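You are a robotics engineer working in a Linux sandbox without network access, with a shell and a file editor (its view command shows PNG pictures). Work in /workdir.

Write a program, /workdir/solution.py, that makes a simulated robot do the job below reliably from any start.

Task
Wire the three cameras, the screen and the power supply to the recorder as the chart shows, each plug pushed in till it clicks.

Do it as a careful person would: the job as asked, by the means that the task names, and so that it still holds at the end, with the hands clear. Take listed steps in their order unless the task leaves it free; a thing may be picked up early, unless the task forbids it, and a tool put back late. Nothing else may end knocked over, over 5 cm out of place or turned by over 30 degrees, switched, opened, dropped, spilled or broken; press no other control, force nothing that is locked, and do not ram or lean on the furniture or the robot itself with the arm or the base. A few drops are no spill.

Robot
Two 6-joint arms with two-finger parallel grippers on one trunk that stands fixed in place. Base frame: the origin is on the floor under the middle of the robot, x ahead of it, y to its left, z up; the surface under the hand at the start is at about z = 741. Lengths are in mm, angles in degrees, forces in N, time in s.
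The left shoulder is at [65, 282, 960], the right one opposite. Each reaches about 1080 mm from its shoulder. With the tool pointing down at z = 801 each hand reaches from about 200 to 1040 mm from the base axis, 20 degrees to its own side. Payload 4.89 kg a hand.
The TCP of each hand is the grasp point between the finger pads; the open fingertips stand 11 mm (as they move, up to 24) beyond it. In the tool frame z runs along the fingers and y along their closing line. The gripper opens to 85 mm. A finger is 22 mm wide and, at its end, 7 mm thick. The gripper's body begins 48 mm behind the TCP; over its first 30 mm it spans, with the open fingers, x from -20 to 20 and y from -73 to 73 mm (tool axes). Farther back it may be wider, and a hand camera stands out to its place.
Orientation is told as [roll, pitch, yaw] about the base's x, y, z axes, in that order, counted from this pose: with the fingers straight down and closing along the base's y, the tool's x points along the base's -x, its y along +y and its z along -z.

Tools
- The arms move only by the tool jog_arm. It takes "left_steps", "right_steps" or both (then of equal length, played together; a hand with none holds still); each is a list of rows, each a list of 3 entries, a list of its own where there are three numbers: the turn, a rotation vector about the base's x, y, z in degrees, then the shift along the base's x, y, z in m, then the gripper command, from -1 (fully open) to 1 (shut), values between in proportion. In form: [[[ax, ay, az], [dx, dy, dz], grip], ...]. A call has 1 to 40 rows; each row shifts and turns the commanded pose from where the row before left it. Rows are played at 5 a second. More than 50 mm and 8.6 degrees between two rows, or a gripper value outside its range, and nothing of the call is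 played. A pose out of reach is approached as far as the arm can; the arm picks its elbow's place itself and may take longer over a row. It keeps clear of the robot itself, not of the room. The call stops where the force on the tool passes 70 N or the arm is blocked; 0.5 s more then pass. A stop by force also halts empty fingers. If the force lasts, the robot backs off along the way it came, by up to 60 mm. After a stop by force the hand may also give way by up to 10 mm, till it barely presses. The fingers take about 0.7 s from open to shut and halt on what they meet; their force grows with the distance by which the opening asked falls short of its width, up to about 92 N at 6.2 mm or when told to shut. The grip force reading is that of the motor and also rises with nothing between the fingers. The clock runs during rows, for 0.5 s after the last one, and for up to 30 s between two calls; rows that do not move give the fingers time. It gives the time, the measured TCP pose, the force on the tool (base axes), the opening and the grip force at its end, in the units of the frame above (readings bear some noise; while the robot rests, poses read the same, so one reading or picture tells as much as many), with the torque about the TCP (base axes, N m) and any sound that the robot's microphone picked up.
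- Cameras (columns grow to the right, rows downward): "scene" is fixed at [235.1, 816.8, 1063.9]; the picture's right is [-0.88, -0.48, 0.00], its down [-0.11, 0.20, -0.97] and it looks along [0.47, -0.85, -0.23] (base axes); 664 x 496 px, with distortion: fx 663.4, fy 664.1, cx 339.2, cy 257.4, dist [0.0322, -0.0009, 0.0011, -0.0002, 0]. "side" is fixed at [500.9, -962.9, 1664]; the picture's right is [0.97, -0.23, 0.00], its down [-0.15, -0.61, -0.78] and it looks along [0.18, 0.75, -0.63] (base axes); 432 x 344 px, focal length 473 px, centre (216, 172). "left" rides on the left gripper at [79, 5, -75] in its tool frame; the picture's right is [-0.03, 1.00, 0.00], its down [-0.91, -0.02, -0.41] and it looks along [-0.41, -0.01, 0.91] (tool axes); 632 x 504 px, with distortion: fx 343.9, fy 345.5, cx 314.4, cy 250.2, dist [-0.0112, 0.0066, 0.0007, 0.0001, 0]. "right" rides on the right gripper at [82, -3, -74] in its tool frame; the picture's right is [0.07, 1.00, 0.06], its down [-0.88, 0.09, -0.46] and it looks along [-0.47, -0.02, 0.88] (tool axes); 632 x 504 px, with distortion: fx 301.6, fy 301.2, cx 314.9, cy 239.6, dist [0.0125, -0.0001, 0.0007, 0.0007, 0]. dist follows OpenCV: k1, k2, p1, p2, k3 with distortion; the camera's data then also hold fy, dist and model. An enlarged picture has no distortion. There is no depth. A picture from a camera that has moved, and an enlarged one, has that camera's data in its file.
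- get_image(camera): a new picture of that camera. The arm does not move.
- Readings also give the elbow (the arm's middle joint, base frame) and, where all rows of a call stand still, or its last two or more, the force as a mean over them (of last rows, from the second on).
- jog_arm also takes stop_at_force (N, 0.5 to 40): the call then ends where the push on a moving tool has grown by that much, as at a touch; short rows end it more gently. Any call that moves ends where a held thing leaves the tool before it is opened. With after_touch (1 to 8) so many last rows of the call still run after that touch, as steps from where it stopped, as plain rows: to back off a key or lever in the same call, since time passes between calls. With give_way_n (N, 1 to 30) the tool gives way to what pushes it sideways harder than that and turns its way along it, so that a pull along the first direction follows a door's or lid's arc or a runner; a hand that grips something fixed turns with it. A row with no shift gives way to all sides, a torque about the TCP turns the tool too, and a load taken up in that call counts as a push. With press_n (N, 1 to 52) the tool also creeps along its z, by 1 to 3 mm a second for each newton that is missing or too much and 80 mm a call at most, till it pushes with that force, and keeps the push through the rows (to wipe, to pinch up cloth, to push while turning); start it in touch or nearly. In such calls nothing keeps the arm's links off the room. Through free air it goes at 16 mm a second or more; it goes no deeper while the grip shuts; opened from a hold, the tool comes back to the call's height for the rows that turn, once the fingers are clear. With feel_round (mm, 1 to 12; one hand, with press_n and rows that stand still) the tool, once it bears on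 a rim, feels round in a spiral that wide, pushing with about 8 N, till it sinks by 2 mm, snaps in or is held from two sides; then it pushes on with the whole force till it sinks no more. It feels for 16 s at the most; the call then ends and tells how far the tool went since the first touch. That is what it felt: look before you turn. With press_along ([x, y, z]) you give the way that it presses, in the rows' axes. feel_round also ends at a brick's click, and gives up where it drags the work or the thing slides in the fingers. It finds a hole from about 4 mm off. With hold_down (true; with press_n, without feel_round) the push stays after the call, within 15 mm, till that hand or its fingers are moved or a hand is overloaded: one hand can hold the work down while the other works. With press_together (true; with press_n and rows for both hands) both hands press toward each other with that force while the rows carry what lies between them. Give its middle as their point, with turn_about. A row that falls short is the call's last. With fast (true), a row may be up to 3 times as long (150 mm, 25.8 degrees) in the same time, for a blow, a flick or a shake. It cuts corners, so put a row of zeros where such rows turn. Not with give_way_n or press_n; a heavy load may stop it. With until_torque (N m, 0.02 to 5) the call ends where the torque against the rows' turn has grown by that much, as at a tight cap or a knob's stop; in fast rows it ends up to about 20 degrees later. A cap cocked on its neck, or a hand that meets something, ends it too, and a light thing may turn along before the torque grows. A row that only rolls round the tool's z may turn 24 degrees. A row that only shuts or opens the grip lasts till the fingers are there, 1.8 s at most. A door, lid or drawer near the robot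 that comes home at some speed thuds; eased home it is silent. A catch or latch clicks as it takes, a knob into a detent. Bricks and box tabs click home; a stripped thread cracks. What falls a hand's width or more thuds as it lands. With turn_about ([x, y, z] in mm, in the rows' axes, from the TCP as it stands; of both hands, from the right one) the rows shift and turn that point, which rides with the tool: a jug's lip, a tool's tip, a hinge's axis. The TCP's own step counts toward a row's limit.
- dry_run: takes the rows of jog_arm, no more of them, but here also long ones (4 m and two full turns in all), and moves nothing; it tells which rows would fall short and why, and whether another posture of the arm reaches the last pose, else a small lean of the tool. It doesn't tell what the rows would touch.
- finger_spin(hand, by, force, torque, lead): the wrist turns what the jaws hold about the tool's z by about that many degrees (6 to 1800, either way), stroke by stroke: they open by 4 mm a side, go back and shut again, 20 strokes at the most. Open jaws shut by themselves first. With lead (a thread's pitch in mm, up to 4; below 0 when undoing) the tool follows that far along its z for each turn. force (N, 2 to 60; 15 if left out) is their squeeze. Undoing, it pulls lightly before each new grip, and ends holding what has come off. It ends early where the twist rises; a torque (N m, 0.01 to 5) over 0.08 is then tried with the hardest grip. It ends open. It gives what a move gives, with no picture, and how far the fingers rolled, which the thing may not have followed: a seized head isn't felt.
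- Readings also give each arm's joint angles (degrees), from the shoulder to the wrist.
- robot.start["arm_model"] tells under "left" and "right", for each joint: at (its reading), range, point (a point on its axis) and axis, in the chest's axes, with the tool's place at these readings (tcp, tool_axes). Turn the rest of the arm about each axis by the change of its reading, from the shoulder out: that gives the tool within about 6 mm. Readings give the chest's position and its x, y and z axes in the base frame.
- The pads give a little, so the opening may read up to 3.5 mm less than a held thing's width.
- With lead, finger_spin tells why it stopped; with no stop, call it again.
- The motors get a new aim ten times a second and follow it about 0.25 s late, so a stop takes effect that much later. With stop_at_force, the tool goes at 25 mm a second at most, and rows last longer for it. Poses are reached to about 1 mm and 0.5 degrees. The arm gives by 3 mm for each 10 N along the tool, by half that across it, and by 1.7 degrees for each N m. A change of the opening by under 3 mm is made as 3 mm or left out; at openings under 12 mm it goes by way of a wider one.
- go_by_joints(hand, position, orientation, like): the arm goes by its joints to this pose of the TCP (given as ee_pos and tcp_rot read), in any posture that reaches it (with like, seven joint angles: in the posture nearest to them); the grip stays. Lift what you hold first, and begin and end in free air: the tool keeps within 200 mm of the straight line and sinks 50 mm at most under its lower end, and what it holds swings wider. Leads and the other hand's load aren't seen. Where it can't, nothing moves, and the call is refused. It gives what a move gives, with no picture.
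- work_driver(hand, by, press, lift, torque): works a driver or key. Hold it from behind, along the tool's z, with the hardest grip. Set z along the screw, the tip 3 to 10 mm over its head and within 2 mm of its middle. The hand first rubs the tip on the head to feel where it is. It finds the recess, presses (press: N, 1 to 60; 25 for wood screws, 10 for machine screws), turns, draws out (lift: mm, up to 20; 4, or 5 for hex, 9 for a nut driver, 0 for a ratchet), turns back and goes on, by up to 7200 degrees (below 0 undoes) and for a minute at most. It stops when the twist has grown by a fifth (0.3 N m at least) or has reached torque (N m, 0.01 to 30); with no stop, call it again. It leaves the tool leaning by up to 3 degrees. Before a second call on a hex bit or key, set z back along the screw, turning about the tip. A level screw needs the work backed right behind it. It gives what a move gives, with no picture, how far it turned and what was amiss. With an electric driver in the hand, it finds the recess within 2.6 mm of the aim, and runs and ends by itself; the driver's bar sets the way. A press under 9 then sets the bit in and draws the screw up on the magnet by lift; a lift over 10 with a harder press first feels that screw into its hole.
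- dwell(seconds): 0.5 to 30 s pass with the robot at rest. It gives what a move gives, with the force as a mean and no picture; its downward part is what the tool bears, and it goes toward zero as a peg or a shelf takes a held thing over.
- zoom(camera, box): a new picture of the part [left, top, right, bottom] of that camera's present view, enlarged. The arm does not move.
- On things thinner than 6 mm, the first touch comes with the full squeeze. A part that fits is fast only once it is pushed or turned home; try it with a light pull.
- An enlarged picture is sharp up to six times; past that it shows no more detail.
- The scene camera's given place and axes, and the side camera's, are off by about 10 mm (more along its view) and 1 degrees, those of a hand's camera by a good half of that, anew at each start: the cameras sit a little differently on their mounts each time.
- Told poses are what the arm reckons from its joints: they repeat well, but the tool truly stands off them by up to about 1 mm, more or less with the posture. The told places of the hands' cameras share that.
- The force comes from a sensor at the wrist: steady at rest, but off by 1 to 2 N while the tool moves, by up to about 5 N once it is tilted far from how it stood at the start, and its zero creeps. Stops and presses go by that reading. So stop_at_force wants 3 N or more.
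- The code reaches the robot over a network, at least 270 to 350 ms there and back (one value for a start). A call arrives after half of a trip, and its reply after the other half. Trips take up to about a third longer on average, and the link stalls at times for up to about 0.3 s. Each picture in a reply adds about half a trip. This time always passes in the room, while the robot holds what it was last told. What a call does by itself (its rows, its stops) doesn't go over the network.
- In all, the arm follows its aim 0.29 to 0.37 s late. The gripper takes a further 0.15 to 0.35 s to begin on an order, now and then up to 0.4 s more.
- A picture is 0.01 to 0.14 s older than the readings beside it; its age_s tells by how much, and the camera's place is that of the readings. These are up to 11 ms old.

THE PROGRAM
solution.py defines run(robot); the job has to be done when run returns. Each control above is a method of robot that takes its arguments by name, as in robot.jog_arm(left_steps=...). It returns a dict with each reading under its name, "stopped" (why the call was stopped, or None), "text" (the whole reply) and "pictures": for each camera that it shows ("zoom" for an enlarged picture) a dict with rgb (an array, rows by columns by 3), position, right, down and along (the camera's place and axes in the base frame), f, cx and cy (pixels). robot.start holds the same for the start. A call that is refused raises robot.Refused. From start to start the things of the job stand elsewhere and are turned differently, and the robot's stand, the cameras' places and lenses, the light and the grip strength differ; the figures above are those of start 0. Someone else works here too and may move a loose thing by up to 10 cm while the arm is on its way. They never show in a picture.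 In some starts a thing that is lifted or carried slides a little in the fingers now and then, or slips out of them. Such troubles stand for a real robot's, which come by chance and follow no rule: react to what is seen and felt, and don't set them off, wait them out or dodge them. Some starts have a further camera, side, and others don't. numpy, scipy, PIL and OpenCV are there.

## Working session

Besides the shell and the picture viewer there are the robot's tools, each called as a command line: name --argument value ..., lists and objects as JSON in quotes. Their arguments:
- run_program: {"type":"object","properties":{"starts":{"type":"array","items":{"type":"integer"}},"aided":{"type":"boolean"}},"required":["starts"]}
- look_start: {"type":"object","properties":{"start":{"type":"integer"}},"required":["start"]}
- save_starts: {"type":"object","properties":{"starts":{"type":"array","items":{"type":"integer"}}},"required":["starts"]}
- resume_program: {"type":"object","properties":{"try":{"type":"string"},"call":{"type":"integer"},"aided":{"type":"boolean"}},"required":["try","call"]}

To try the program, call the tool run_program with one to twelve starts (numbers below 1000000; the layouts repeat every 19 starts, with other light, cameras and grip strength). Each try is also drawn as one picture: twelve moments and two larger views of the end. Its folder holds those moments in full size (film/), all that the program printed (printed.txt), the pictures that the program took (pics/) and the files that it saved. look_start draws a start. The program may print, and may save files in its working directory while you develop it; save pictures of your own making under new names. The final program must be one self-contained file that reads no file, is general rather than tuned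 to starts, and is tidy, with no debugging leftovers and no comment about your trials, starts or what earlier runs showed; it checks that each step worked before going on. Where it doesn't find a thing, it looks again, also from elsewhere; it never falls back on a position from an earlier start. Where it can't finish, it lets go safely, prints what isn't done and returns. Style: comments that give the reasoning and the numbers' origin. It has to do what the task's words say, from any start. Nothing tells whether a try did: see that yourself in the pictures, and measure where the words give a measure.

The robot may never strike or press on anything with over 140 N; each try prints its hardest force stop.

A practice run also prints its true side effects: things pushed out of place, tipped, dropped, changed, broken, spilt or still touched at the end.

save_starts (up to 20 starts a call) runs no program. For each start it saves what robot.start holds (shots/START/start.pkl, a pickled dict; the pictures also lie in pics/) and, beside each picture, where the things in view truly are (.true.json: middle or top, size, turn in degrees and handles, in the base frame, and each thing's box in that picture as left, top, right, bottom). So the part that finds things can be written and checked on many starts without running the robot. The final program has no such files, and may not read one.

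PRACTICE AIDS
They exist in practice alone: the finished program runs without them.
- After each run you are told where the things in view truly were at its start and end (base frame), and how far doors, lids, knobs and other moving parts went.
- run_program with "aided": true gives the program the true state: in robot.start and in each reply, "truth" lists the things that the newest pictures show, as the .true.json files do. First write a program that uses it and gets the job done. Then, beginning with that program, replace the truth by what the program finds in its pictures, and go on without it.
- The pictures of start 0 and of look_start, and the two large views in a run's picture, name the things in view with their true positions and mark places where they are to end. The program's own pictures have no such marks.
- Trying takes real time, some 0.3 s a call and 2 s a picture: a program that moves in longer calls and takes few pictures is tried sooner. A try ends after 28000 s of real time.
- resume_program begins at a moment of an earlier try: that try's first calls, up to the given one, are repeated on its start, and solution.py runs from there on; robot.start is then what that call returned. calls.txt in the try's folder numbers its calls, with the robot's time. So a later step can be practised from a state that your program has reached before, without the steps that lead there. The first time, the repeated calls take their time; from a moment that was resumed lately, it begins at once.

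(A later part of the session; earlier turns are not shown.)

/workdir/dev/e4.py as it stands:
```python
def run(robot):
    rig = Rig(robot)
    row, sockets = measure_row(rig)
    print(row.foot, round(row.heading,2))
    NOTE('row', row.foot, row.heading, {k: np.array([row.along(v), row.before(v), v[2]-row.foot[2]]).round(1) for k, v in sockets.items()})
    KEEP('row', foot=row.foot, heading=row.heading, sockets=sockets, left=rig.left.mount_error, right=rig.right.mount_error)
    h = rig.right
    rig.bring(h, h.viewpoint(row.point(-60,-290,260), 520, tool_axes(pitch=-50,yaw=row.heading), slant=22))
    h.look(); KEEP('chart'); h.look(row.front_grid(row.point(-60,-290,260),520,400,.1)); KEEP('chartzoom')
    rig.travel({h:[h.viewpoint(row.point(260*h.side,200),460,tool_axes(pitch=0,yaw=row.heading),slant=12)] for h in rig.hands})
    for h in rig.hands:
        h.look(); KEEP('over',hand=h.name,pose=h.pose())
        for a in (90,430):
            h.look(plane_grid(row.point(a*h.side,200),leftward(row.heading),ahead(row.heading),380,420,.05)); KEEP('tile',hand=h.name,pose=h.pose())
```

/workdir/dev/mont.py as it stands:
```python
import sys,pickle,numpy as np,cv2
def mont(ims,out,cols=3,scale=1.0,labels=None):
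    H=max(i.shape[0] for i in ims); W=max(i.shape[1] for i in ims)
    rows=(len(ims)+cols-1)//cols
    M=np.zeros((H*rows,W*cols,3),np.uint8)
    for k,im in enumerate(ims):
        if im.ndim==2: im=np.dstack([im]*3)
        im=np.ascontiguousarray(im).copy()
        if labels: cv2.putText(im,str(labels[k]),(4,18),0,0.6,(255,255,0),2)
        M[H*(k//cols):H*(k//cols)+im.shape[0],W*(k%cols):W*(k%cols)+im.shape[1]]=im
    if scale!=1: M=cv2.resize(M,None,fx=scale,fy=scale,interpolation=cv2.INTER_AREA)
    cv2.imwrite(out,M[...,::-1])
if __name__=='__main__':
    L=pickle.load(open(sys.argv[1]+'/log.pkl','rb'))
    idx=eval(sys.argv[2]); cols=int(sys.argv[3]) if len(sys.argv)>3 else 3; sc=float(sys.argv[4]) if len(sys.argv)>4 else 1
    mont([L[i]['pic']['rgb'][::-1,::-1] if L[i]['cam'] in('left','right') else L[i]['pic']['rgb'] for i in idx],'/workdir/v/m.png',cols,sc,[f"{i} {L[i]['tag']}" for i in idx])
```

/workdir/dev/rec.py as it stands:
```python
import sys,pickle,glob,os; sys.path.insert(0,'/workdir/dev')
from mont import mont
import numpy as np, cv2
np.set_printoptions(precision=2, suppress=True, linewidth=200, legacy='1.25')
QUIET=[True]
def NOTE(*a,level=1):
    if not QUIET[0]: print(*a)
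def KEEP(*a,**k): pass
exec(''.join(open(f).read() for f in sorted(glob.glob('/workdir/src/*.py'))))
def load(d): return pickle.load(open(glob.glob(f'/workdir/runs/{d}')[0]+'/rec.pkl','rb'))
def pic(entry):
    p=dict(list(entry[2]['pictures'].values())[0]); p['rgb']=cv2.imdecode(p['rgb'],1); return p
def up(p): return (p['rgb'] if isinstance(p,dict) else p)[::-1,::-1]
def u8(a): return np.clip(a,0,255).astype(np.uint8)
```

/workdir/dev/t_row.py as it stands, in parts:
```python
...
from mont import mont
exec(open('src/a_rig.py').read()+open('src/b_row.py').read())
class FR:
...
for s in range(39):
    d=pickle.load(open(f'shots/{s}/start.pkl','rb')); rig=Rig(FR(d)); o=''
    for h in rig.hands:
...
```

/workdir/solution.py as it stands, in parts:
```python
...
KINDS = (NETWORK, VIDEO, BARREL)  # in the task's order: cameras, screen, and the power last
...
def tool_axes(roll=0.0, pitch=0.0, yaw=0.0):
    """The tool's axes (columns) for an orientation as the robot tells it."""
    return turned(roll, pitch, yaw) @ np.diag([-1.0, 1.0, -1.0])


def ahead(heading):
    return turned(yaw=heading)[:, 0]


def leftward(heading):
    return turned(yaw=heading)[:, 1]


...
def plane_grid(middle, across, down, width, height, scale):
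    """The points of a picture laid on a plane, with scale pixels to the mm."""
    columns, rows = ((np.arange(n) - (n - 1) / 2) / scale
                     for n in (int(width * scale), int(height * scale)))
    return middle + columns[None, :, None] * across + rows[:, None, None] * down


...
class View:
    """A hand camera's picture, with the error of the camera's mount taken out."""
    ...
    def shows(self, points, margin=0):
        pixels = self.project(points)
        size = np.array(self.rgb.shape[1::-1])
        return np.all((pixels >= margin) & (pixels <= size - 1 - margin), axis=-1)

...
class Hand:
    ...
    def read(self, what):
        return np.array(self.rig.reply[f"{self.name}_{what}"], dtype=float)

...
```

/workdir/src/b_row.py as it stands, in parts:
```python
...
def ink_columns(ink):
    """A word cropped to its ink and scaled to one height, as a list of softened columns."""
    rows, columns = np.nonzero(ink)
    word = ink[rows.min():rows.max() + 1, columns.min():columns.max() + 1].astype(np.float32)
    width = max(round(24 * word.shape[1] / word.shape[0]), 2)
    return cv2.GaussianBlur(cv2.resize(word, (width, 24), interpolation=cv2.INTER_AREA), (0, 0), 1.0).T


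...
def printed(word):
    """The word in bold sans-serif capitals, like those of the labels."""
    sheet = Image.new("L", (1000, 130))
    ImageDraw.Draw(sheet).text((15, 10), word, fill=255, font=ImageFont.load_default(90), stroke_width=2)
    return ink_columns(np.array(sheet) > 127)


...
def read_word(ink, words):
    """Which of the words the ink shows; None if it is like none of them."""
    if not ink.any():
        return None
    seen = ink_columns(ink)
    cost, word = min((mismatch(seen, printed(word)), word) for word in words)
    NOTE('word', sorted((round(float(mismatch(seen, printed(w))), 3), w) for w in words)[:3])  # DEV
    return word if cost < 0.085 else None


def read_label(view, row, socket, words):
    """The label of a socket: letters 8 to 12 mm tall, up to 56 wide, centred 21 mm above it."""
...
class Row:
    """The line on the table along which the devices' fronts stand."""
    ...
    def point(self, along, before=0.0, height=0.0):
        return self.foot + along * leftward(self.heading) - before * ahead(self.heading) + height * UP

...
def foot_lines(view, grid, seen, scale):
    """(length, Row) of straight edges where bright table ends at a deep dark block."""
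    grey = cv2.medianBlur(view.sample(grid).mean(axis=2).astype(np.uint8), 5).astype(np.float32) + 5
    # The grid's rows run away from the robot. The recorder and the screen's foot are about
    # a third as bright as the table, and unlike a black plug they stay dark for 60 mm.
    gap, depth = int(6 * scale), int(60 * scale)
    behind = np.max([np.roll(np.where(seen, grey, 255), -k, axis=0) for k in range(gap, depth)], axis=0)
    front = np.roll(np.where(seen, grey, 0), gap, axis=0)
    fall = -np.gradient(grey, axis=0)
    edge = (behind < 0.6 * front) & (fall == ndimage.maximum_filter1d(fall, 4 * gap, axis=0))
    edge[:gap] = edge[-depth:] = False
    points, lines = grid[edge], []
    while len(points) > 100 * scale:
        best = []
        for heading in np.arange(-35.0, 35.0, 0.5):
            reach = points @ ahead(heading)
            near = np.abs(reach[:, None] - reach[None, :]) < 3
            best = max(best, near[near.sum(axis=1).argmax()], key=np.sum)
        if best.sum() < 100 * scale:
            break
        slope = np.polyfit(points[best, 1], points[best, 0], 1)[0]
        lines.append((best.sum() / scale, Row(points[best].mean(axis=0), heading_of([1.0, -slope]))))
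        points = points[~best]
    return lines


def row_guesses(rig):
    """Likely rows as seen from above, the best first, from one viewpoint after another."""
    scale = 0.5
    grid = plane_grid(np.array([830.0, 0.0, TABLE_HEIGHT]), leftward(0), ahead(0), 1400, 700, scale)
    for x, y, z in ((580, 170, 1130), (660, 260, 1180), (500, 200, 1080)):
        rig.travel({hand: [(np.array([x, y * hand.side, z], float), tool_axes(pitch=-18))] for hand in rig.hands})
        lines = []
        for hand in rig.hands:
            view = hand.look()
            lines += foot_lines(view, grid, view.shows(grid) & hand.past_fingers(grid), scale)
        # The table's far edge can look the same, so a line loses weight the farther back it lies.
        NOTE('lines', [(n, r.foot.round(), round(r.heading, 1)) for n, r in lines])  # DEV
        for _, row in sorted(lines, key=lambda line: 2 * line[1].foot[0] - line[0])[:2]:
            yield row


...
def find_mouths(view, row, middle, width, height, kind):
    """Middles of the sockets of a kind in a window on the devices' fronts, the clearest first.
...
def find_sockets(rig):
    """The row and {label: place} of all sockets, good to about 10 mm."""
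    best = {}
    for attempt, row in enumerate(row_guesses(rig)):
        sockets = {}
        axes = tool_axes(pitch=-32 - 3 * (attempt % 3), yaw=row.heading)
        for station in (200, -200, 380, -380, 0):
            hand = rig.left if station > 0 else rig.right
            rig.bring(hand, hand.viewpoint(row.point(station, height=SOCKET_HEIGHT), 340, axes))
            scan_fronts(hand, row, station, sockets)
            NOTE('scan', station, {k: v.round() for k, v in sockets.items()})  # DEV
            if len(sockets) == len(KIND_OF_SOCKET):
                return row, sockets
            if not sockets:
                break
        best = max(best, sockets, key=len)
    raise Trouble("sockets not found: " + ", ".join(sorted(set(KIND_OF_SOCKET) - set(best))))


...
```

View /workdir/v/m.png

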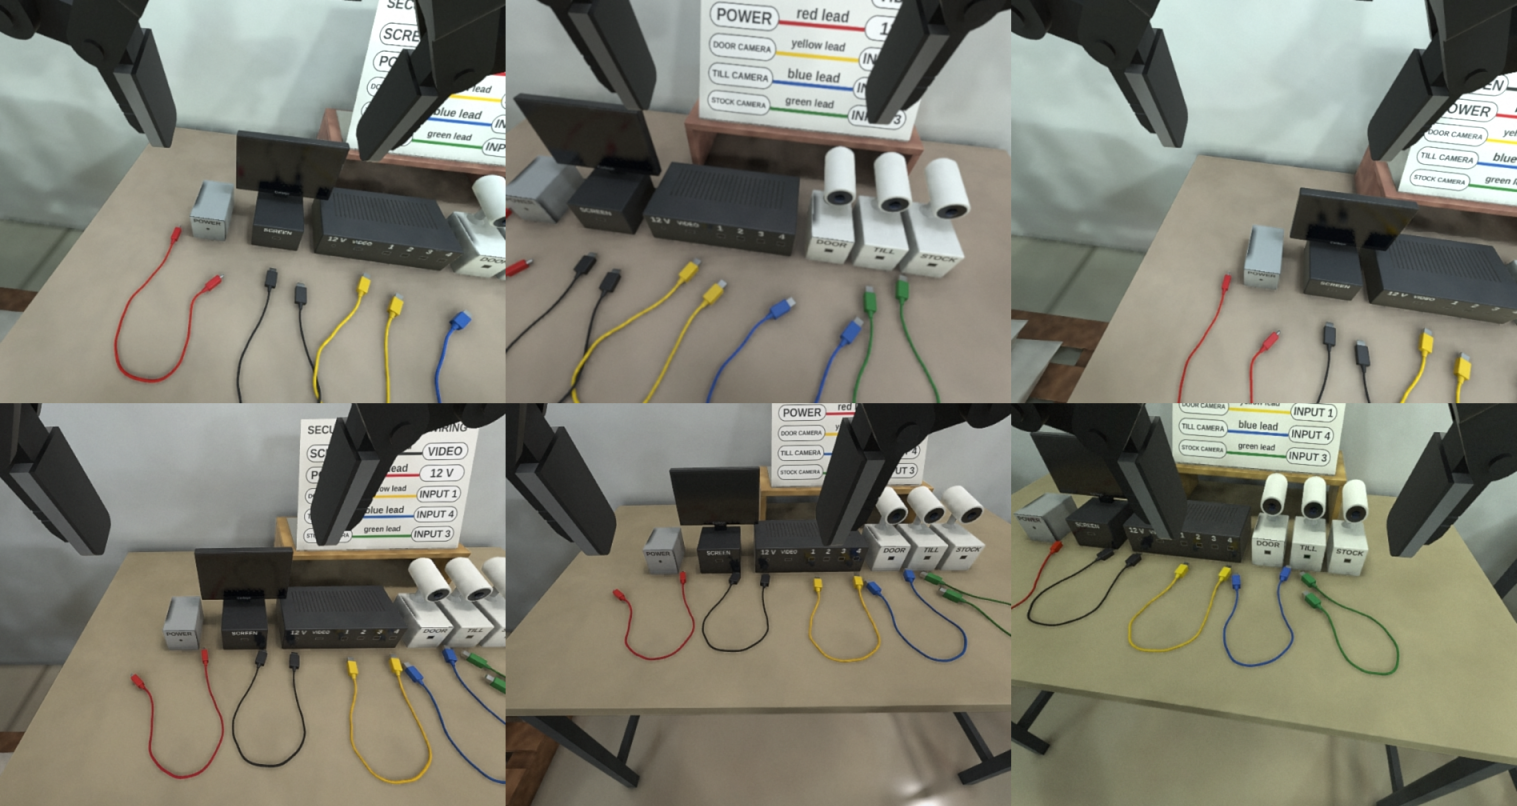

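```bash
cd /workdir; cat > dev/ed.py <<'EOF'
def ed(f,*pairs):
    f='/workdir/'+f; s=open(f).read()
    for a,b in zip(pairs[::2],pairs[1::2]):
        assert s.count(a)==1,(s.count(a),a)
        s=s.replace(a,b)
    open(f,'w').write(s)
EOF
python3 - <<'EOF'
exec(open('/workdir/dev/ed.py').read())
ed('src/b_row.py','''    # The grid's rows run away from the robot. The recorder and the screen's foot are about
    # a third as bright as the table, and unlike a black plug they stay dark for 60 mm.
    gap, depth = int(6 * scale), int(60 * scale)
    behind = np.max([np.roll(np.where(seen, grey, 255), -k, axis=0) for k in range(gap, depth)], axis=0)
''','''    # The grid's rows run away from the robot. The recorder and the screen's foot are at
    # most half as bright as the table, and unlike a black plug they stay dark for 80 mm.
    gap, depth = int(6 * scale), int(80 * scale)
    behind = np.median([np.roll(np.where(seen, grey, 255), -k, axis=0) for k in range(gap, depth)], axis=0)
''','behind < 0.6 * front','behind < 0.7 * front','tool_axes(pitch=-18)','tool_axes(pitch=-24)','(580, 170, 1130), (660, 260, 1180), (500, 200, 1080)','(580, 170, 1130), (680, 260, 1180), (540, 220, 1200)',
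'''    ImageDraw.Draw(sheet).text((15, 10), word, fill=255, font=ImageFont.load_default(90), stroke_width=2)
    return ink_columns(np.array(sheet) > 127)
''','''    pen, font = ImageDraw.Draw(sheet), ImageFont.load_default(90)
    pen.text((15, 100), word, fill=255, font=font, anchor="ls", stroke_width=2)
    if "1" in word:  # the labels' 1 stands on a foot, which this font's lacks
        left = 15 + font.getlength(word[:word.index("1")])
        pen.rectangle([left + 8, 92, left + 50, 101], fill=255)
    return ink_columns(np.array(sheet) > 127)
''','cost < 0.085','cost < 0.06',"for w in words)[:3])  # DEV","for w in words)[:2], level=2)  # DEV","{k: v.round() for k, v in sockets.items()})","list(sockets))")
exec(open('/workdir/dev/rec.py').read())
g=plane_grid(np.array([830,0,741.]),leftward(0),ahead(0),1400,700,.5)
for d,idx in (('006_start14',(1,2,10,11,13,14)),('006_start15',(1,2,64,65,127,128))):
    st,L,K=load(d)
    for i in idx:
        v=View(pic(L[i]),np.zeros(6)); print([(n,r.foot.round(),round(r.heading,1)) for n,r in foot_lines(v,g,v.shows(g),.5)])
QUIET[0]=False
row=Row(np.array([905,74,741.]),-3.8)
for i,o in ((13,-100),(4,0)):
  v=View(pic(L[i]),np.zeros(6))
  for k in KINDS:
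    for p in find_mouths(v,row,row.point(o,height=40),126,56,k): read_label(v,row,p,k.labels)
EOF
cat src/*.py dev/e4.py dev/hook.py > solution.py
```

```text
[(420.0, array([749., -40., 741.]), -5.7), (312.0, array([ 922., -104.,  741.]), 1.4), (302.0, array([713., -48., 741.]), -4.9), (224.0, array([ 958., -214.,  741.]), 11.0), (198.0, array([ 923., -153.,  741.]), 13.1), (192.0, array([881., -23., 741.]), -9.0), (166.0, array([918., -75., 741.]), -3.7), (154.0, array([712., -66., 741.]), -8.6), (148.0, array([ 950., -162.,  741.]), 15.5), (142.0, array([ 922., -145.,  741.]), -7.9), (130.0, array([ 724., -134.,  741.]), -3.1), (120.0, array([ 984., -242.,  741.]), 8.0), (102.0, array([843.,   7., 741.]), -18.5)]
[(486.0, array([754., -32., 741.]), -5.9), (368.0, array([965., -98., 741.]), -6.0), (336.0, array([720.,  -5., 741.]), -6.6), (336.0, array([ 930., -102.,  741.]), -6.0), (316.0, array([891.,  37., 741.]), -8.5), (264.0, array([942., 245., 741.]), -32.0), (240.0, array([887., 146., 741.]), -25.5), (202.0, array([900., 209., 741.]), -28.4), (202.0, array([933.,  15., 741.]), 2.1), (178.0, array([1033., -493.,  741.]), -5.0), (170.0, array([855., 196., 741.]), -35.1), (150.0, array([965., 307., 741.]), -34.0), (150.0, array([ 770., -156.,  741.]), 9.0), (138.0, array([965., 326., 741.]), -35.2), (134.0, array([1010., -201.,  741.]), 9.0), (128.0, array([ 988., -355.,  741.]), 11.5), (120.0, array([ 875., -409.,  741.]), 32.9), (116.0, array([ 708., -130.,  741.]), -2.5), (110.0, array([802., -11., 741.]), -6.1), (106.0, array([1027., -348.,  741.]), -2.5)]
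[(418.0, array([751., -21., 741.]), -5.6), (286.0, array([721.,  25., 741.]), -5.1), (252.0, array([890., -36., 741.]), 14.0), (218.0, array([ 942., -236.,  741.]), -5.1), (186.0, array([876.,  58., 741.]), -5.4), (164.0, array([826.,  97., 741.]), 19.0), (148.0, array([736.,   1., 741.]), -5.6), (140.0, array([817., 145., 741.]), 21.0), (128.0, array([869.,  48., 741.]), 18.9), (122.0, array([708., -54., 741.]), -5.5), (122.0, array([899.,  93., 741.]), -3.8)]
[(400.0, array([753., -27., 741.]), -5.6), (326.0, array([719., -22., 741.]), -6.5), (320.0, array([ 956., -190.,  741.]), -6.0), (266.0, array([ 923., -165.,  741.]), -6.0), (244.0, array([ 903., -138.,  741.]), 10.0), (206.0, array([817.,  81., 741.]), -20.9), (166.0, array([ 960., -412.,  741.]), -3.5), (160.0, array([711., -39., 741.]), -6.4), (158.0, array([790.,  64., 741.]), -6.3), (154.0, array([880.,  75., 741.]), -3.6), (142.0, array([ 945., -195.,  741.]), 4.5), (138.0, array([832., 102., 741.]), -21.4), (138.0, array([ 971., -240.,  741.]), 6.1), (120.0, array([ 870., -413.,  741.]), 28.5), (108.0, array([741.,  24., 741.]), -5.9), (106.0, array([ 896., -138.,  741.]), 5.9)]
[(402.0, array([747., -36., 741.]), -5.8), (348.0, array([924.,  72., 741.]), -0.4), (238.0, array([705., -77., 741.]), -6.0), (238.0, array([965., 103., 741.]), -5.0), (232.0, array([896., 157., 741.]), -4.9), (216.0, array([959., 116., 741.]), 8.0), (210.0, array([920.,  69., 741.]), -4.0), (186.0, array([928., -45., 741.]), 33.5), (170.0, array([723., -48., 741.]), -2.5), (164.0, array([ 995., -114.,  741.]), 34.5), (150.0, array([951., 241., 741.]), -20.5), (146.0, array([924., 288., 741.]), -24.5), (146.0, array([1002., -422.,  741.]), 34.4), (138.0, array([950.,  37., 741.]), 6.0), (138.0, array([ 994., -133.,  741.]), 33.4),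 (126.0, array([925., 387., 741.]), -29.0), (116.0, array([957.,  61., 741.]), 5.9), (114.0, array([957., 386., 741.]), -25.5), (110.0, array([930.,  82., 741.]), -0.4), (108.0, array([965., 308., 741.]), -20.5), (102.0, array([ 710., -164.,  741.]), 14.0)]
[(470.0, array([756., -26., 741.]), -5.9), (324.0, array([718., -20., 741.]), -5.0), (284.0, array([917., -86., 741.]), -5.5), (272.0, array([957., 247., 741.]), -32.5), (220.0, array([ 944., -104.,  741.]), -7.0), (206.0, array([918., 162., 741.]), -27.0), (190.0, array([725., -16., 741.]), -4.9), (174.0, array([966., 273., 741.]), -33.0), (168.0, array([830.,  22., 741.]), -5.9), (168.0, array([928., -95., 741.]), -6.0), (162.0, array([1097., -146.,  741.]), -0.0), (150.0, array([ 846., -219.,  741.]), 7.5), (142.0, array([ 984., -472.,  741.]), 34.5), (126.0, array([914., 170., 741.]), -25.5), (126.0, array([1048., -168.,  741.]), -4.1), (122.0, array([ 947., -259.,  741.]), 22.0), (112.0, array([707., -84., 741.]), -5.2), (110.0, array([ 823., -189.,  741.]), 5.6), (106.0, array([ 975., -140.,  741.]), -15.6), (106.0, array([1060., -190.,  741.]), 3.1), (104.0, array([735., -43., 741.]), -7.9), (100.0, array([906., -52., 741.]), -8.4), (100.0, array([ 946., -252.,  741.]), -6.5)]
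[(442.0, array([906.,  82., 741.]), -3.9), (396.0, array([1077.,   64.,  741.]), -3.0), (284.0, array([879.,  82., 741.]), -6.5), (220.0, array([1039.,  -34.,  741.]), -4.0), (212.0, array([1097.,   26.,  741.]), 0.1), (206.0, array([874.,  97., 741.]), -5.9), (160.0, array([1080.,  -75.,  741.]), -2.0), (158.0, array([979.,  70., 741.]), -4.0), (156.0, array([1021.,  -35.,  741.]), -5.5), (146.0, array([1054.,  -81.,  741.]), -1.9), (130.0, array([877., 109., 741.]), -1.0), (102.0, array([1013.,  -85.,  741.]), -6.9)]
[(424.0, array([900.,  59., 741.]), -2.6), (302.0, array([1065.,  106.,  741.]), -1.5), (270.0, array([868., 105., 741.]), -2.0), (224.0, array([1070., -152.,  741.]), 3.5), (200.0, array([1020., -177.,  741.]), 10.5), (190.0, array([875.,  71., 741.]), -2.6), (184.0, array([1087.,   18.,  741.]), 1.0), (180.0, array([860.,  47., 741.]), -2.0), (150.0, array([1063., -162.,  741.]), 2.0), (148.0, array([1066.,   -8.,  741.]), -3.5), (134.0, array([1034.,   65.,  741.]), -8.0), (128.0, array([973., 176., 741.]), -3.0), (108.0, array([871.,  59., 741.]), -23.1), (100.0, array([1024.,  -80.,  741.]), -2.0)]
[(410.0, array([904.,  78., 741.]), -3.8), (312.0, array([1054.,  212.,  741.]), -2.5), (300.0, array([866., 116., 741.]), -4.5), (260.0, array([886.,  91., 741.]), -4.6), (202.0, array([1004., -118.,  741.]), -3.1), (198.0, array([1084.,   73.,  741.]), 2.0), (172.0, array([1052.,   49.,  741.]), 4.0), (142.0, array([996., -17., 741.]), -4.9), (138.0, array([1094.,  116.,  741.]), 0.9), (134.0, array([955.,  63., 741.]), -4.0), (108.0, array([870.,  94., 741.]), -4.4), (108.0, array([884., -50., 741.]), 12.5)]
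[(364.0, array([900.,  45., 741.]), -2.6), (298.0, array([861.,   3., 741.]), -3.0), (230.0, array([1005.,  -25.,  741.]), -3.0), (230.0, array([1083.,   71.,  741.]), 1.5), (186.0, array([1044.,  252.,  741.]), -2.0), (182.0, array([977., -65., 741.]), -4.6), (176.0, array([1070., -102.,  741.]), -2.5), (148.0, array([874.,  44., 741.]), -5.0), (134.0, array([955., 204., 741.]), -3.0), (116.0, array([996.,  66., 741.]), -5.0), (108.0, array([879.,  70., 741.]), -0.6), (102.0, array([940., 129., 741.]), 4.9), (100.0, array([855., -11., 741.]), -3.0)]
[(422.0, array([906.,  74., 741.]), -4.0), (344.0, array([882.,  95., 741.]), -5.6), (230.0, array([1091., -279.,  741.]), 1.0), (224.0, array([873., 120., 741.]), -4.1), (220.0, array([1022.,   86.,  741.]), 0.5), (178.0, array([952., 398., 741.]), -14.0), (170.0, array([1055.,  133.,  741.]), 2.9), (132.0, array([1061.,  -72.,  741.]), -2.0), (132.0, array([1015.,  134.,  741.]), 0.5), (130.0, array([886.,  25., 741.]), -4.0), (116.0, array([912., -37., 741.]), 9.0), (110.0, array([942., 380., 741.]), -18.9), (110.0, array([1008.,   98.,  741.]), -3.0), (104.0, array([1097.,   36.,  741.]), 0.0)]
[(402.0, array([897.,  50., 741.]), -2.6), (304.0, array([1093., -207.,  741.]), -0.4), (258.0, array([ 991., -557.,  741.]), 34.6), (234.0, array([1047., -186.,  741.]), -2.0), (232.0, array([873.,  63., 741.]), -3.5), (222.0, array([863.,  56., 741.]), -3.9), (220.0, array([ 969., -140.,  741.]), -4.4), (192.0, array([1075., -299.,  741.]), -1.5), (186.0, array([ 958., -533.,  741.]), 34.2), (164.0, array([1081., -271.,  741.]), 0.0), (150.0, array([1012., -180.,  741.]), 5.5), (148.0, array([857., 108., 741.]), -2.4), (144.0, array([ 971., -537.,  741.]), 34.7), (130.0, array([1027.,  -90.,  741.]), -4.4), (124.0, array([ 957.,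 -163.,  741.]), -5.0), (120.0, array([ 978., -181.,  741.]), -3.4), (118.0, array([ 936., -242.,  741.]), 14.0), (114.0, array([1085., -224.,  741.]), 1.4), (110.0, array([879.,  31., 741.]), -3.4), (110.0, array([1027.,   -8.,  741.]), 7.5)]
mouth (13.0, 9.1) [900.7   9.3 775.4] 1.0 [-0.05  0.02 -0.01 -0.09] 0.023
mouth (13.0, 9.1) [898.4 -25.6 775.9] 1.0 [ 0.02 -0.04 -0.04 -0.11] 0.016
mouth (13.0, 9.1) [896.1 -60.5 776.6] 1.0 [-0.03  0.   -0.05 -0.11] 0.023
word [(0.004, '1'), (0.123, 'TILL')]
word [(0.02, '2'), (0.104, '1')]
word [(0.016, '3'), (0.119, '1')]
mouth (15.1, 5.7) [904.7  69.7 775.1] 1.0 [-0.04  0.    0.08 -0.05] 0.062
mouth (15.1, 5.7) [904.2  61.3 796.8] 0.55 [-0.14  0.1   0.25  0.  ] 0.108
word [(0.01, 'VIDEO'), (0.104, 'SCREEN')]
mouth (6.4, 6.4) [907.9 118.1 775.2] 1.0 [-0.04 -0.    0.08 -0.01] 0.023
mouth (6.4, 6.4) [904.3  63.  796.8] 0.85 [-0.18  0.1   0.17 -0.25] 0.168
word [(0.01, '12 V'), (0.166, 'POWER')]
```

```bash
cd /workdir; python3 - <<'EOF'
exec(open('/workdir/dev/ed.py').read())
ed('src/b_row.py','''    edge = (behind < 0.7 * front) & (fall == ndimage.maximum_filter1d(fall, 4 * gap, axis=0))
''','''    edge = np.maximum(behind, np.roll(grey, -gap, axis=0)) < 0.7 * front
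    edge &= fall == ndimage.maximum_filter1d(fall, 4 * gap, axis=0)
''','while len(points) > 100 * scale:','while len(points) > 100 * scale and len(lines) < 3:','2 * line[1].foot[0] - line[0]','line[1].foot[0] - line[0]')
exec(open('/workdir/dev/rec.py').read())
g=plane_grid(np.array([830,0,741.]),leftward(0),ahead(0),1400,700,.5)
o=[]
for s in range(39):
    d=pickle.load(open(f'shots/{s}/start.pkl','rb')); lines=[]
    for h in('left','right'):
        v=View(d['pictures'][h],np.zeros(6)); lines+=foot_lines(v,g,v.shows(g),.5)
    o.append([(int(n),int(r.foot[0]),round(r.heading)) for n,r in sorted(lines,key=lambda l:l[1].foot[0]-l[0])[:2]])
print(o)
EOF
cat src/*.py dev/e4.py dev/hook.py > solution.py
```

```text
[[(394, 814, 4), (400, 822, 4)], [(424, 862, -6), (212, 843, -5)], [(270, 871, -3), (270, 874, -1)], [(348, 894, -1), (290, 905, -1)], [(326, 804, 2), (316, 801, 1)], [(366, 772, 6), (200, 807, 6)], [(412, 806, -2), (320, 805, -2)], [(386, 786, 6), (364, 783, 6)], [(322, 835, 6), (142, 855, 8)], [(292, 881, -3), (280, 895, -3)], [(446, 834, -6), (172, 808, -6)], [(354, 755, -5), (346, 753, -5)], [(430, 828, -5), (322, 824, -4)], [(404, 881, -5), (378, 876, -5)], [(400, 749, -6), (244, 749, -6)], [(294, 907, -4), (260, 896, -3)], [(380, 771, -4), (370, 766, -4)], [(354, 830, -3), (218, 834, -4)], [(398, 740, 2), (370, 738, 3)], [(418, 803, 3), (266, 826, 3)], [(392, 858, -5), (380, 861, -5)], [(344, 876, -2), (272, 869, -3)], [(326, 913, -2), (294, 887, -2)], [(404, 802, 2), (294, 812, 1)], [(426, 774, 5), (270, 783, 7)], [(392, 794, -2), (286, 811, -2)], [(392, 779, 7), (260, 793, 7)], [(294, 839, 7), (286, 846, 8)], [(320, 885, -4), (294, 893, -3)], [(406, 824, -7), (300, 825, -7)], [(406, 766, -4), (282, 750, -5)], [(354, 833, -5), (316, 817, -5)], [(312, 874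, -5), (232, 873, -5)], [(398, 753, -6), (260, 742, -5)], [(290, 905, -4), (108, 891, -3)], [(400, 764, -5), (382, 766, -5)], [(324, 831, -3), (302, 834, -3)], [(392, 735, 3), (362, 742, 3)], [(380, 811, 4), (210, 821, 5)]]
```

run_program --starts '[2,3,4,6,9,11,12,14,15,16]' --aided true

```text
start 2: the program ran to its end; ended at 109 s after 130 calls; force stops 0; side effects: none; picture: runs/007_start2/film.png
truly, at the start (base frame, mm): red lead middle [686.0, 263.0, 737.0]; red plug middle [818.0, 215.0, 741.0], turned -130.0 degrees; red plug middle [757.0, 163.0, 741.0], turned -119.0 degrees; black lead middle [669.0, 24.0, 739.0]; black plug middle [748.0, 117.0, 741.0], turned -64.0 degrees; black plug middle [816.0, 43.0, 741.0], turned -79.0 degrees; yellow lead middle [661.0, -96.0, 740.0]; yellow plug middle [788.0, -55.0, 742.0], turned -88.0 degrees; yellow plug middle [788.0, -118.0, 742.0], turned -71.0 degrees; blue lead middle [617.0, -342.0, 738.0]; blue plug middle [681.0, -234.0, 742.0], turned -17.0 degrees; blue plug middle [765.0, -329.0, 742.0], turned -68.0 degrees; green lead middle [652.0, -449.0, 738.0]; green plug middle [756.0, -421.0, 742.0], turned -120.0 degrees; green plug middle [797.0, -508.0, 742.0], turned -97.0 degrees
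truly, at the end (base frame, mm): red lead middle [686.0, 263.0, 737.0]; red plug middle [818.0, 215.0, 741.0], turned -130.0 degrees; red plug middle [757.0, 163.0, 741.0], turned -119.0 degrees; black lead middle [669.0, 24.0, 739.0]; black plug middle [748.0, 117.0, 741.0], turned -64.0 degrees; black plug middle [816.0, 43.0, 741.0], turned -79.0 degrees; yellow lead middle [661.0, -96.0, 740.0]; yellow plug middle [788.0, -55.0, 742.0], turned -88.0 degrees; yellow plug middle [788.0, -118.0, 742.0], turned -71.0 degrees; blue lead middle [617.0, -342.0, 738.0]; blue plug middle [681.0, -234.0, 742.0], turned -17.0 degrees; blue plug middle [765.0, -329.0, 742.0], turned -68.0 degrees; green lead middle [652.0, -449.0, 738.0]; green plug middle [756.0, -421.0, 742.0], turned -120.0 degrees; green plug middle [797.0, -508.0, 742.0], turned -97.0 degrees
Traceback (most recent call last):
  File "solution.py", line 565, in run
    _run(_Rec(robot))
    ~~~~^^^^^^^^^^^^^
  File "solution.py", line 525, in run
    row, sockets = measure_row(rig)
                   ~~~~~~~~~~~^^^^^
  File "solution.py", line 518, in measure_row
    sockets.update(calibrate(hand, row, {label: sockets[label] for label in labels}))
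                   ~~~~~~~~~^^^^^^^^^^^^^^^^^^^^^^^^^^^^^^^^^^^^^^^^^^^^^^^^^^^^^^^^
  File "solution.py", line 509, in calibrate
    raise Trouble(f"the {hand.name} camera could not be calibrated on the sockets")
<run_path>.Trouble: the left camera could not be calibrated on the sockets

real 155 cpu 13

start 3: the program ran to its end; ended at 108 s after 113 calls; force stops 0; side effects: none; picture: runs/007_start3/film.png
truly, at the start (base frame, mm): red lead middle [621.0, 224.0, 749.0]; red plug middle [700.0, 297.0, 752.0], turned -73.0 degrees; red plug middle [766.0, 259.0, 752.0], turned -74.0 degrees; black lead middle [663.0, 48.0, 749.0]; black plug middle [793.0, 9.0, 752.0], turned -134.0 degrees; black plug middle [756.0, -12.0, 752.0], turned -117.0 degrees; yellow lead middle [695.0, -92.0, 749.0]; yellow plug middle [799.0, -73.0, 753.0], turned -98.0 degrees; yellow plug middle [842.0, -101.0, 753.0], turned -90.0 degrees; blue lead middle [691.0, -336.0, 749.0]; blue plug middle [796.0, -287.0, 753.0], turned -90.0 degrees; blue plug middle [838.0, -353.0, 753.0], turned -82.0 degrees; green lead middle [616.0, -422.0, 750.0]; green plug middle [723.0, -345.0, 753.0], turned -101.0 degrees; green plug middle [762.0, -490.0, 753.0], turned -91.0 degrees
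truly, at the end (base frame, mm): red lead middle [621.0, 224.0, 749.0]; red plug middle [700.0, 297.0, 752.0], turned -73.0 degrees; red plug middle [766.0, 259.0, 752.0], turned -74.0 degrees; black lead middle [663.0, 48.0, 749.0]; black plug middle [793.0, 9.0, 752.0], turned -134.0 degrees; black plug middle [756.0, -12.0, 752.0], turned -117.0 degrees; yellow lead middle [695.0, -92.0, 749.0]; yellow plug middle [799.0, -73.0, 753.0], turned -98.0 degrees; yellow plug middle [842.0, -101.0, 753.0], turned -90.0 degrees; blue lead middle [691.0, -336.0, 749.0]; blue plug middle [796.0, -287.0, 753.0], turned -90.0 degrees; blue plug middle [838.0, -353.0, 753.0], turned -82.0 degrees; green lead middle [616.0, -422.0, 750.0]; green plug middle [723.0, -345.0, 753.0], turned -101.0 degrees; green plug middle [762.0, -490.0, 753.0], turned -91.0 degrees
[ 889.17 -103.2   746.01] -1.24
real 158 cpu 9

start 4: the program ran to its end; ended at 106 s after 116 calls; force stops 0; side effects: none; picture: runs/007_start4/film.png
truly, at the start (base frame, mm): red lead middle [631.0, 381.0, 751.0]; red plug middle [756.0, 453.0, 755.0], turned -85.0 degrees; red plug middle [761.0, 326.0, 755.0], turned -86.0 degrees; black lead middle [606.0, 202.0, 753.0]; black plug middle [693.0, 241.0, 755.0], turned -94.0 degrees; black plug middle [766.0, 180.0, 755.0], turned -101.0 degrees; yellow lead middle [604.0, 135.0, 752.0]; yellow plug middle [743.0, 131.0, 756.0], turned -116.0 degrees; yellow plug middle [703.0, 64.0, 756.0], turned -77.0 degrees; blue lead middle [534.0, -134.0, 751.0]; blue plug middle [657.0, -77.0, 756.0], turned -68.0 degrees; blue plug middle [649.0, -104.0, 756.0], turned -58.0 degrees; green lead middle [668.0, -326.0, 752.0];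 green plug middle [788.0, -226.0, 756.0], turned -38.0 degrees; green plug middle [749.0, -288.0, 756.0], turned -48.0 degrees
truly, at the end (base frame, mm): red lead middle [631.0, 381.0, 751.0]; red plug middle [756.0, 453.0, 755.0], turned -85.0 degrees; red plug middle [761.0, 326.0, 755.0], turned -86.0 degrees; black lead middle [606.0, 202.0, 753.0]; black plug middle [693.0, 241.0, 755.0], turned -94.0 degrees; black plug middle [766.0, 180.0, 755.0], turned -101.0 degrees; yellow lead middle [604.0, 135.0, 752.0]; yellow plug middle [743.0, 131.0, 756.0], turned -116.0 degrees; yellow plug middle [703.0, 64.0, 756.0], turned -77.0 degrees; blue lead middle [534.0, -134.0, 751.0]; blue plug middle [657.0, -77.0, 756.0], turned -68.0 degrees; blue plug middle [649.0, -104.0, 756.0], turned -58.0 degrees; green lead middle [668.0, -326.0, 752.0]; green plug middle [788.0, -226.0, 756.0], turned -38.0 degrees; green plug middle [749.0, -288.0, 756.0], turned -48.0 degrees
[800.49 108.47 748.68] 1.26
real 163 cpu 10

start 6: the program ran to its end; ended at 98 s after 116 calls; force stops 0; side effects: none; picture: runs/007_start6/film.png
truly, at the start (base frame, mm): red lead middle [510.0, 342.0, 738.0]; red plug middle [631.0, 395.0, 742.0], turned -81.0 degrees; red plug middle [639.0, 274.0, 742.0], turned -118.0 degrees; black lead middle [626.0, 230.0, 739.0]; black plug middle [765.0, 181.0, 742.0], turned -122.0 degrees; black plug middle [677.0, 122.0, 742.0], turned -151.0 degrees; yellow lead middle [612.0, 61.0, 740.0]; yellow plug middle [742.0, 63.0, 743.0], turned -102.0 degrees; yellow plug middle [734.0, 40.0, 743.0], turned -87.0 degrees; blue lead middle [608.0, -61.0, 739.0]; blue plug middle [728.0, 12.0, 743.0], turned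 -82.0 degrees; blue plug middle [742.0, -155.0, 743.0], turned -117.0 degrees; green lead middle [576.0, -300.0, 739.0]; green plug middle [711.0, -227.0, 743.0], turned -78.0 degrees; green plug middle [688.0, -319.0, 743.0], turned -56.0 degrees
truly, at the end (base frame, mm): red lead middle [510.0, 342.0, 738.0]; red plug middle [631.0, 395.0, 742.0], turned -81.0 degrees; red plug middle [639.0, 274.0, 742.0], turned -118.0 degrees; black lead middle [626.0, 230.0, 739.0]; black plug middle [765.0, 181.0, 742.0], turned -122.0 degrees; black plug middle [677.0, 122.0, 742.0], turned -151.0 degrees; yellow lead middle [612.0, 61.0, 740.0]; yellow plug middle [742.0, 63.0, 743.0], turned -102.0 degrees; yellow plug middle [734.0, 40.0, 743.0], turned -87.0 degrees; blue lead middle [608.0, -61.0, 739.0]; blue plug middle [728.0, 12.0, 743.0], turned -82.0 degrees; blue plug middle [742.0, -155.0, 743.0], turned -117.0 degrees; green lead middle [576.0, -300.0, 739.0]; green plug middle [711.0, -227.0, 743.0], turned -78.0 degrees; green plug middle [688.0, -319.0, 743.0], turned -56.0 degrees
[803.13  27.23 735.99] -1.69
real 151 cpu 10

start 9: the program ran to its end; ended at 99 s after 108 calls; force stops 0; side effects: none; picture: runs/007_start9/film.png
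truly, at the start (base frame, mm): red lead middle [699.0, 248.0, 752.0]; red plug middle [833.0, 283.0, 755.0], turned -86.0 degrees; red plug middle [782.0, 304.0, 754.0], turned -46.0 degrees; black lead middle [698.0, 75.0, 750.0]; black plug middle [782.0, 103.0, 754.0], turned -108.0 degrees; black plug middle [848.0, 90.0, 754.0], turned -62.0 degrees; yellow lead middle [673.0, -58.0, 752.0]; yellow plug middle [812.0, -7.0, 755.0], turned -80.0 degrees; yellow plug middle [777.0, -36.0, 755.0], turned -57.0 degrees; blue lead middle [649.0, -173.0, 750.0]; blue plug middle [778.0, -140.0, 755.0], turned -78.0 degrees; blue plug middle [771.0, -165.0, 755.0], turned -78.0 degrees; green lead middle [683.0, -290.0, 751.0]; green plug middle [819.0, -330.0, 755.0], turned -124.0 degrees; green plug middle [764.0, -385.0, 755.0], turned -119.0 degrees
truly, at the end (base frame, mm): red lead middle [699.0, 248.0, 752.0]; red plug middle [833.0, 283.0, 755.0], turned -86.0 degrees; red plug middle [782.0, 304.0, 754.0], turned -46.0 degrees; black lead middle [698.0, 75.0, 750.0]; black plug middle [782.0, 103.0, 754.0], turned -108.0 degrees; black plug middle [848.0, 90.0, 754.0], turned -62.0 degrees; yellow lead middle [673.0, -58.0, 752.0]; yellow plug middle [812.0, -7.0, 755.0], turned -80.0 degrees; yellow plug middle [777.0, -36.0, 755.0], turned -57.0 degrees; blue lead middle [649.0, -173.0, 750.0]; blue plug middle [778.0, -140.0, 755.0], turned -78.0 degrees; blue plug middle [771.0, -165.0, 755.0], turned -78.0 degrees; green lead middle [683.0, -290.0, 751.0]; green plug middle [819.0, -330.0, 755.0], turned -124.0 degrees; green plug middle [764.0, -385.0, 755.0], turned -119.0 degrees; wiring chart middle [1167.0, -116.0, 1012.0], turned -94.0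 degrees
Traceback (most recent call last):
  File "solution.py", line 565, in run
    _run(_Rec(robot))
    ~~~~^^^^^^^^^^^^^
  File "solution.py", line 525, in run
    row, sockets = measure_row(rig)
                   ~~~~~~~~~~~^^^^^
  File "solution.py", line 518, in measure_row
    sockets.update(calibrate(hand, row, {label: sockets[label] for label in labels}))
                   ~~~~~~~~~^^^^^^^^^^^^^^^^^^^^^^^^^^^^^^^^^^^^^^^^^^^^^^^^^^^^^^^^
  File "solution.py", line 509, in calibrate
    raise Trouble(f"the {hand.name} camera could not be calibrated on the sockets")
<run_path>.Trouble: the right camera could not be calibrated on the sockets

real 160 cpu 16

start 11: the program ran to its end; ended at 107 s after 116 calls; force stops 0; side effects: none; picture: runs/007_start11/film.png
truly, at the start (base frame, mm): red lead middle [581.0, 497.0, 749.0]; red plug middle [690.0, 425.0, 753.0], turned -148.0 degrees; red plug middle [640.0, 392.0, 753.0], turned -128.0 degrees; black lead middle [615.0, 246.0, 749.0]; black plug middle [727.0, 186.0, 753.0], turned -163.0 degrees; black plug middle [669.0, 121.0, 753.0], turned -149.0 degrees; yellow lead middle [549.0, 18.0, 749.0]; yellow plug middle [690.0, 47.0, 754.0], turned -90.0 degrees; yellow plug middle [658.0, -75.0, 754.0], turned -117.0 degrees; blue lead middle [459.0, -121.0, 749.0]; blue plug middle [558.0, -86.0, 754.0], turned -96.0 degrees; blue plug middle [601.0, -108.0, 754.0], turned -73.0 degrees; green lead middle [497.0, -272.0, 749.0]; green plug middle [639.0, -256.0, 754.0], turned -103.0 degrees; green plug middle [607.0, -345.0, 754.0], turned -106.0 degrees
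truly, at the end (base frame, mm): red lead middle [581.0, 497.0, 749.0]; red plug middle [690.0, 425.0, 753.0], turned -148.0 degrees; red plug middle [640.0, 392.0, 753.0], turned -128.0 degrees; black lead middle [615.0, 246.0, 749.0]; black plug middle [727.0, 186.0, 753.0], turned -163.0 degrees; black plug middle [669.0, 121.0, 753.0], turned -149.0 degrees; yellow lead middle [549.0, 18.0, 749.0]; yellow plug middle [690.0, 47.0, 754.0], turned -90.0 degrees; yellow plug middle [658.0, -75.0, 754.0], turned -117.0 degrees; blue lead middle [459.0, -121.0, 749.0]; blue plug middle [558.0, -86.0, 754.0], turned -96.0 degrees; blue plug middle [601.0, -108.0, 754.0], turned -73.0 degrees; green lead middle [497.0, -272.0, 749.0]; green plug middle [639.0, -256.0, 754.0], turned -103.0 degrees; green plug middle [607.0, -345.0, 754.0], turned -106.0 degrees
[745.65  20.64 746.37] -4.81
real 158 cpu 10

start 12: the program ran to its end; ended at 97 s after 116 calls; force stops 0; side effects: none; picture: runs/007_start12/film.png
truly, at the start (base frame, mm): red lead middle [626.0, 79.0, 742.0]; red plug middle [639.0, 211.0, 745.0], turned -17.0 degrees; red plug middle [764.0, 144.0, 743.0], turned -44.0 degrees; black lead middle [622.0, 39.0, 741.0]; black plug middle [769.0, -20.0, 743.0], turned -101.0 degrees; black plug middle [676.0, -43.0, 743.0], turned -129.0 degrees; yellow lead middle [630.0, -103.0, 740.0]; yellow plug middle [773.0, -87.0, 744.0], turned -97.0 degrees; yellow plug middle [736.0, -189.0, 744.0], turned -116.0 degrees; blue lead middle [570.0, -277.0, 740.0]; blue plug middle [712.0, -272.0, 744.0], turned -118.0 degrees; blue plug middle [674.0, -359.0, 744.0], turned -122.0 degrees; green lead middle [554.0, -443.0,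 740.0]; green plug middle [689.0, -491.0, 744.0], turned -110.0 degrees; green plug middle [630.0, -536.0, 744.0], turned -126.0 degrees
truly, at the end (base frame, mm): red lead middle [626.0, 79.0, 742.0]; red plug middle [639.0, 211.0, 745.0], turned -17.0 degrees; red plug middle [764.0, 144.0, 743.0], turned -44.0 degrees; black lead middle [622.0, 39.0, 741.0]; black plug middle [769.0, -20.0, 743.0], turned -101.0 degrees; black plug middle [676.0, -43.0, 743.0], turned -129.0 degrees; yellow lead middle [630.0, -103.0, 740.0]; yellow plug middle [773.0, -87.0, 744.0], turned -97.0 degrees; yellow plug middle [736.0, -189.0, 744.0], turned -116.0 degrees; blue lead middle [570.0, -277.0, 740.0]; blue plug middle [712.0, -272.0, 744.0], turned -118.0 degrees; blue plug middle [674.0, -359.0, 744.0], turned -122.0 degrees; green lead middle [554.0, -443.0, 740.0]; green plug middle [689.0, -491.0, 744.0], turned -110.0 degrees; green plug middle [630.0, -536.0, 744.0], turned -126.0 degrees
[ 817.86 -170.18  737.03] -5.0
real 162 cpu 10

start 14: the program ran to its end; ended at 99 s after 116 calls; force stops 0; side effects: none; picture: runs/007_start14/film.png
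truly, at the start (base frame, mm): red lead middle [621.0, 319.0, 743.0]; red plug middle [789.0, 324.0, 747.0], turned -97.0 degrees; red plug middle [684.0, 231.0, 747.0], turned -135.0 degrees; black lead middle [559.0, 116.0, 744.0]; black plug middle [696.0, 123.0, 747.0], turned -101.0 degrees; black plug middle [668.0, 69.0, 747.0], turned -97.0 degrees; yellow lead middle [569.0, -8.0, 745.0]; yellow plug middle [695.0, -55.0, 748.0], turned -119.0 degrees; yellow plug middle [659.0, -102.0, 748.0], turned -125.0 degrees; blue lead middle [521.0, -191.0, 743.0]; blue plug middle [640.0, -210.0, 748.0], turned -146.0 degrees; blue plug middle [612.0, -316.0, 748.0], turned -132.0 degrees; green lead middle [546.0, -368.0, 743.0]; green plug middle [660.0, -354.0, 748.0], turned -98.0 degrees; green plug middle [684.0, -413.0, 748.0], turned -107.0 degrees
truly, at the end (base frame, mm): red lead middle [621.0, 319.0, 743.0]; red plug middle [789.0, 324.0, 747.0], turned -97.0 degrees; red plug middle [684.0, 231.0, 747.0], turned -135.0 degrees; black lead middle [559.0, 116.0, 744.0]; black plug middle [696.0, 123.0, 747.0], turned -101.0 degrees; black plug middle [668.0, 69.0, 747.0], turned -97.0 degrees; yellow lead middle [569.0, -8.0, 745.0]; yellow plug middle [695.0, -55.0, 748.0], turned -119.0 degrees; yellow plug middle [659.0, -102.0, 748.0], turned -125.0 degrees; blue lead middle [521.0, -191.0, 743.0]; blue plug middle [640.0, -210.0, 748.0], turned -146.0 degrees; blue plug middle [612.0, -316.0, 748.0], turned -132.0 degrees; green lead middle [546.0, -368.0, 743.0]; green plug middle [660.0, -354.0, 748.0], turned -98.0 degrees; green plug middle [684.0, -413.0, 748.0], turned -107.0 degrees
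[ 746.99 -129.56  740.09] -5.33
real 140 cpu 10

start 15: the program ran to its end; ended at 91 s after 116 calls; force stops 0; side effects: none; picture: runs/007_start15/film.png
truly, at the start (base frame, mm): red lead middle [754.0, 349.0, 740.0]; red plug middle [846.0, 458.0, 744.0], turned -44.0 degrees; red plug middle [898.0, 322.0, 744.0], turned -83.0 degrees; black lead middle [757.0, 196.0, 740.0]; black plug middle [885.0, 197.0, 744.0], turned -113.0 degrees; black plug middle [872.0, 126.0, 744.0], turned -102.0 degrees; yellow lead middle [724.0, -12.0, 740.0]; yellow plug middle [848.0, 8.0, 745.0], turned -101.0 degrees; yellow plug middle [850.0, -86.0, 745.0], turned -103.0 degrees; blue lead middle [720.0, -172.0, 740.0]; blue plug middle [828.0, -113.0, 745.0], turned -78.0 degrees; blue plug middle [866.0, -215.0, 745.0], turned -106.0 degrees; green lead middle [725.0, -348.0, 740.0]; green plug middle [791.0, -271.0, 745.0], turned -51.0 degrees; green plug middle [850.0, -264.0, 745.0], turned -52.0 degrees
truly, at the end (base frame, mm): red lead middle [754.0, 349.0, 740.0]; red plug middle [846.0, 458.0, 744.0], turned -44.0 degrees; red plug middle [898.0, 322.0, 744.0], turned -83.0 degrees; black lead middle [757.0, 196.0, 740.0]; black plug middle [885.0, 197.0, 744.0], turned -113.0 degrees; black plug middle [872.0, 126.0, 744.0], turned -102.0 degrees; yellow lead middle [724.0, -12.0, 740.0]; yellow plug middle [848.0, 8.0, 745.0], turned -101.0 degrees; yellow plug middle [850.0, -86.0, 745.0], turned -103.0 degrees; blue lead middle [720.0, -172.0, 740.0]; blue plug middle [828.0, -113.0, 745.0], turned -78.0 degrees; blue plug middle [866.0, -215.0, 745.0], turned -106.0 degrees; green lead middle [725.0, -348.0,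 740.0]; green plug middle [791.0, -271.0, 745.0], turned -51.0 degrees; green plug middle [850.0, -264.0, 745.0], turned -52.0 degrees
[901.58 -12.21 737.07] -3.06
real 153 cpu 10

start 16: the program ran to its end; ended at 97 s after 116 calls; force stops 0; side effects: none; picture: runs/007_start16/film.png
truly, at the start (base frame, mm): red lead middle [589.0, 229.0, 744.0]; red plug middle [634.0, 307.0, 746.0], turned -97.0 degrees; red plug middle [753.0, 255.0, 746.0], turned -93.0 degrees; black lead middle [544.0, 127.0, 742.0]; black plug middle [681.0, 172.0, 746.0], turned -98.0 degrees; black plug middle [660.0, 68.0, 746.0], turned -111.0 degrees; yellow lead middle [571.0, -81.0, 743.0]; yellow plug middle [664.0, -19.0, 747.0], turned -32.0 degrees; yellow plug middle [705.0, -145.0, 747.0], turned -102.0 degrees; blue lead middle [468.0, -155.0, 746.0]; blue plug middle [556.0, -154.0, 747.0], turned -129.0 degrees; blue plug middle [607.0, -152.0, 749.0], turned -122.0 degrees; green lead middle [546.0, -279.0, 743.0]; green plug middle [695.0, -335.0, 747.0], turned -127.0 degrees; green plug middle [600.0, -337.0, 747.0], turned -68.0 degrees
truly, at the end (base frame, mm): red lead middle [589.0, 229.0, 744.0]; red plug middle [634.0, 307.0, 746.0], turned -97.0 degrees; red plug middle [753.0, 255.0, 746.0], turned -93.0 degrees; black lead middle [544.0, 127.0, 742.0]; black plug middle [681.0, 172.0, 746.0], turned -98.0 degrees; black plug middle [660.0, 68.0, 746.0], turned -111.0 degrees; yellow lead middle [571.0, -81.0, 743.0]; yellow plug middle [664.0, -19.0, 747.0], turned -32.0 degrees; yellow plug middle [705.0, -145.0, 747.0], turned -102.0 degrees; blue lead middle [468.0, -155.0, 746.0]; blue plug middle [556.0, -154.0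, 747.0], turned -129.0 degrees; blue plug middle [607.0, -152.0, 749.0], turned -122.0 degrees; green lead middle [546.0, -279.0, 743.0]; green plug middle [695.0, -335.0, 747.0], turned -127.0 degrees; green plug middle [600.0, -337.0, 747.0], turned -68.0 degrees
[760.87 -39.39 739.78] -4.56
real 149 cpu 10
```

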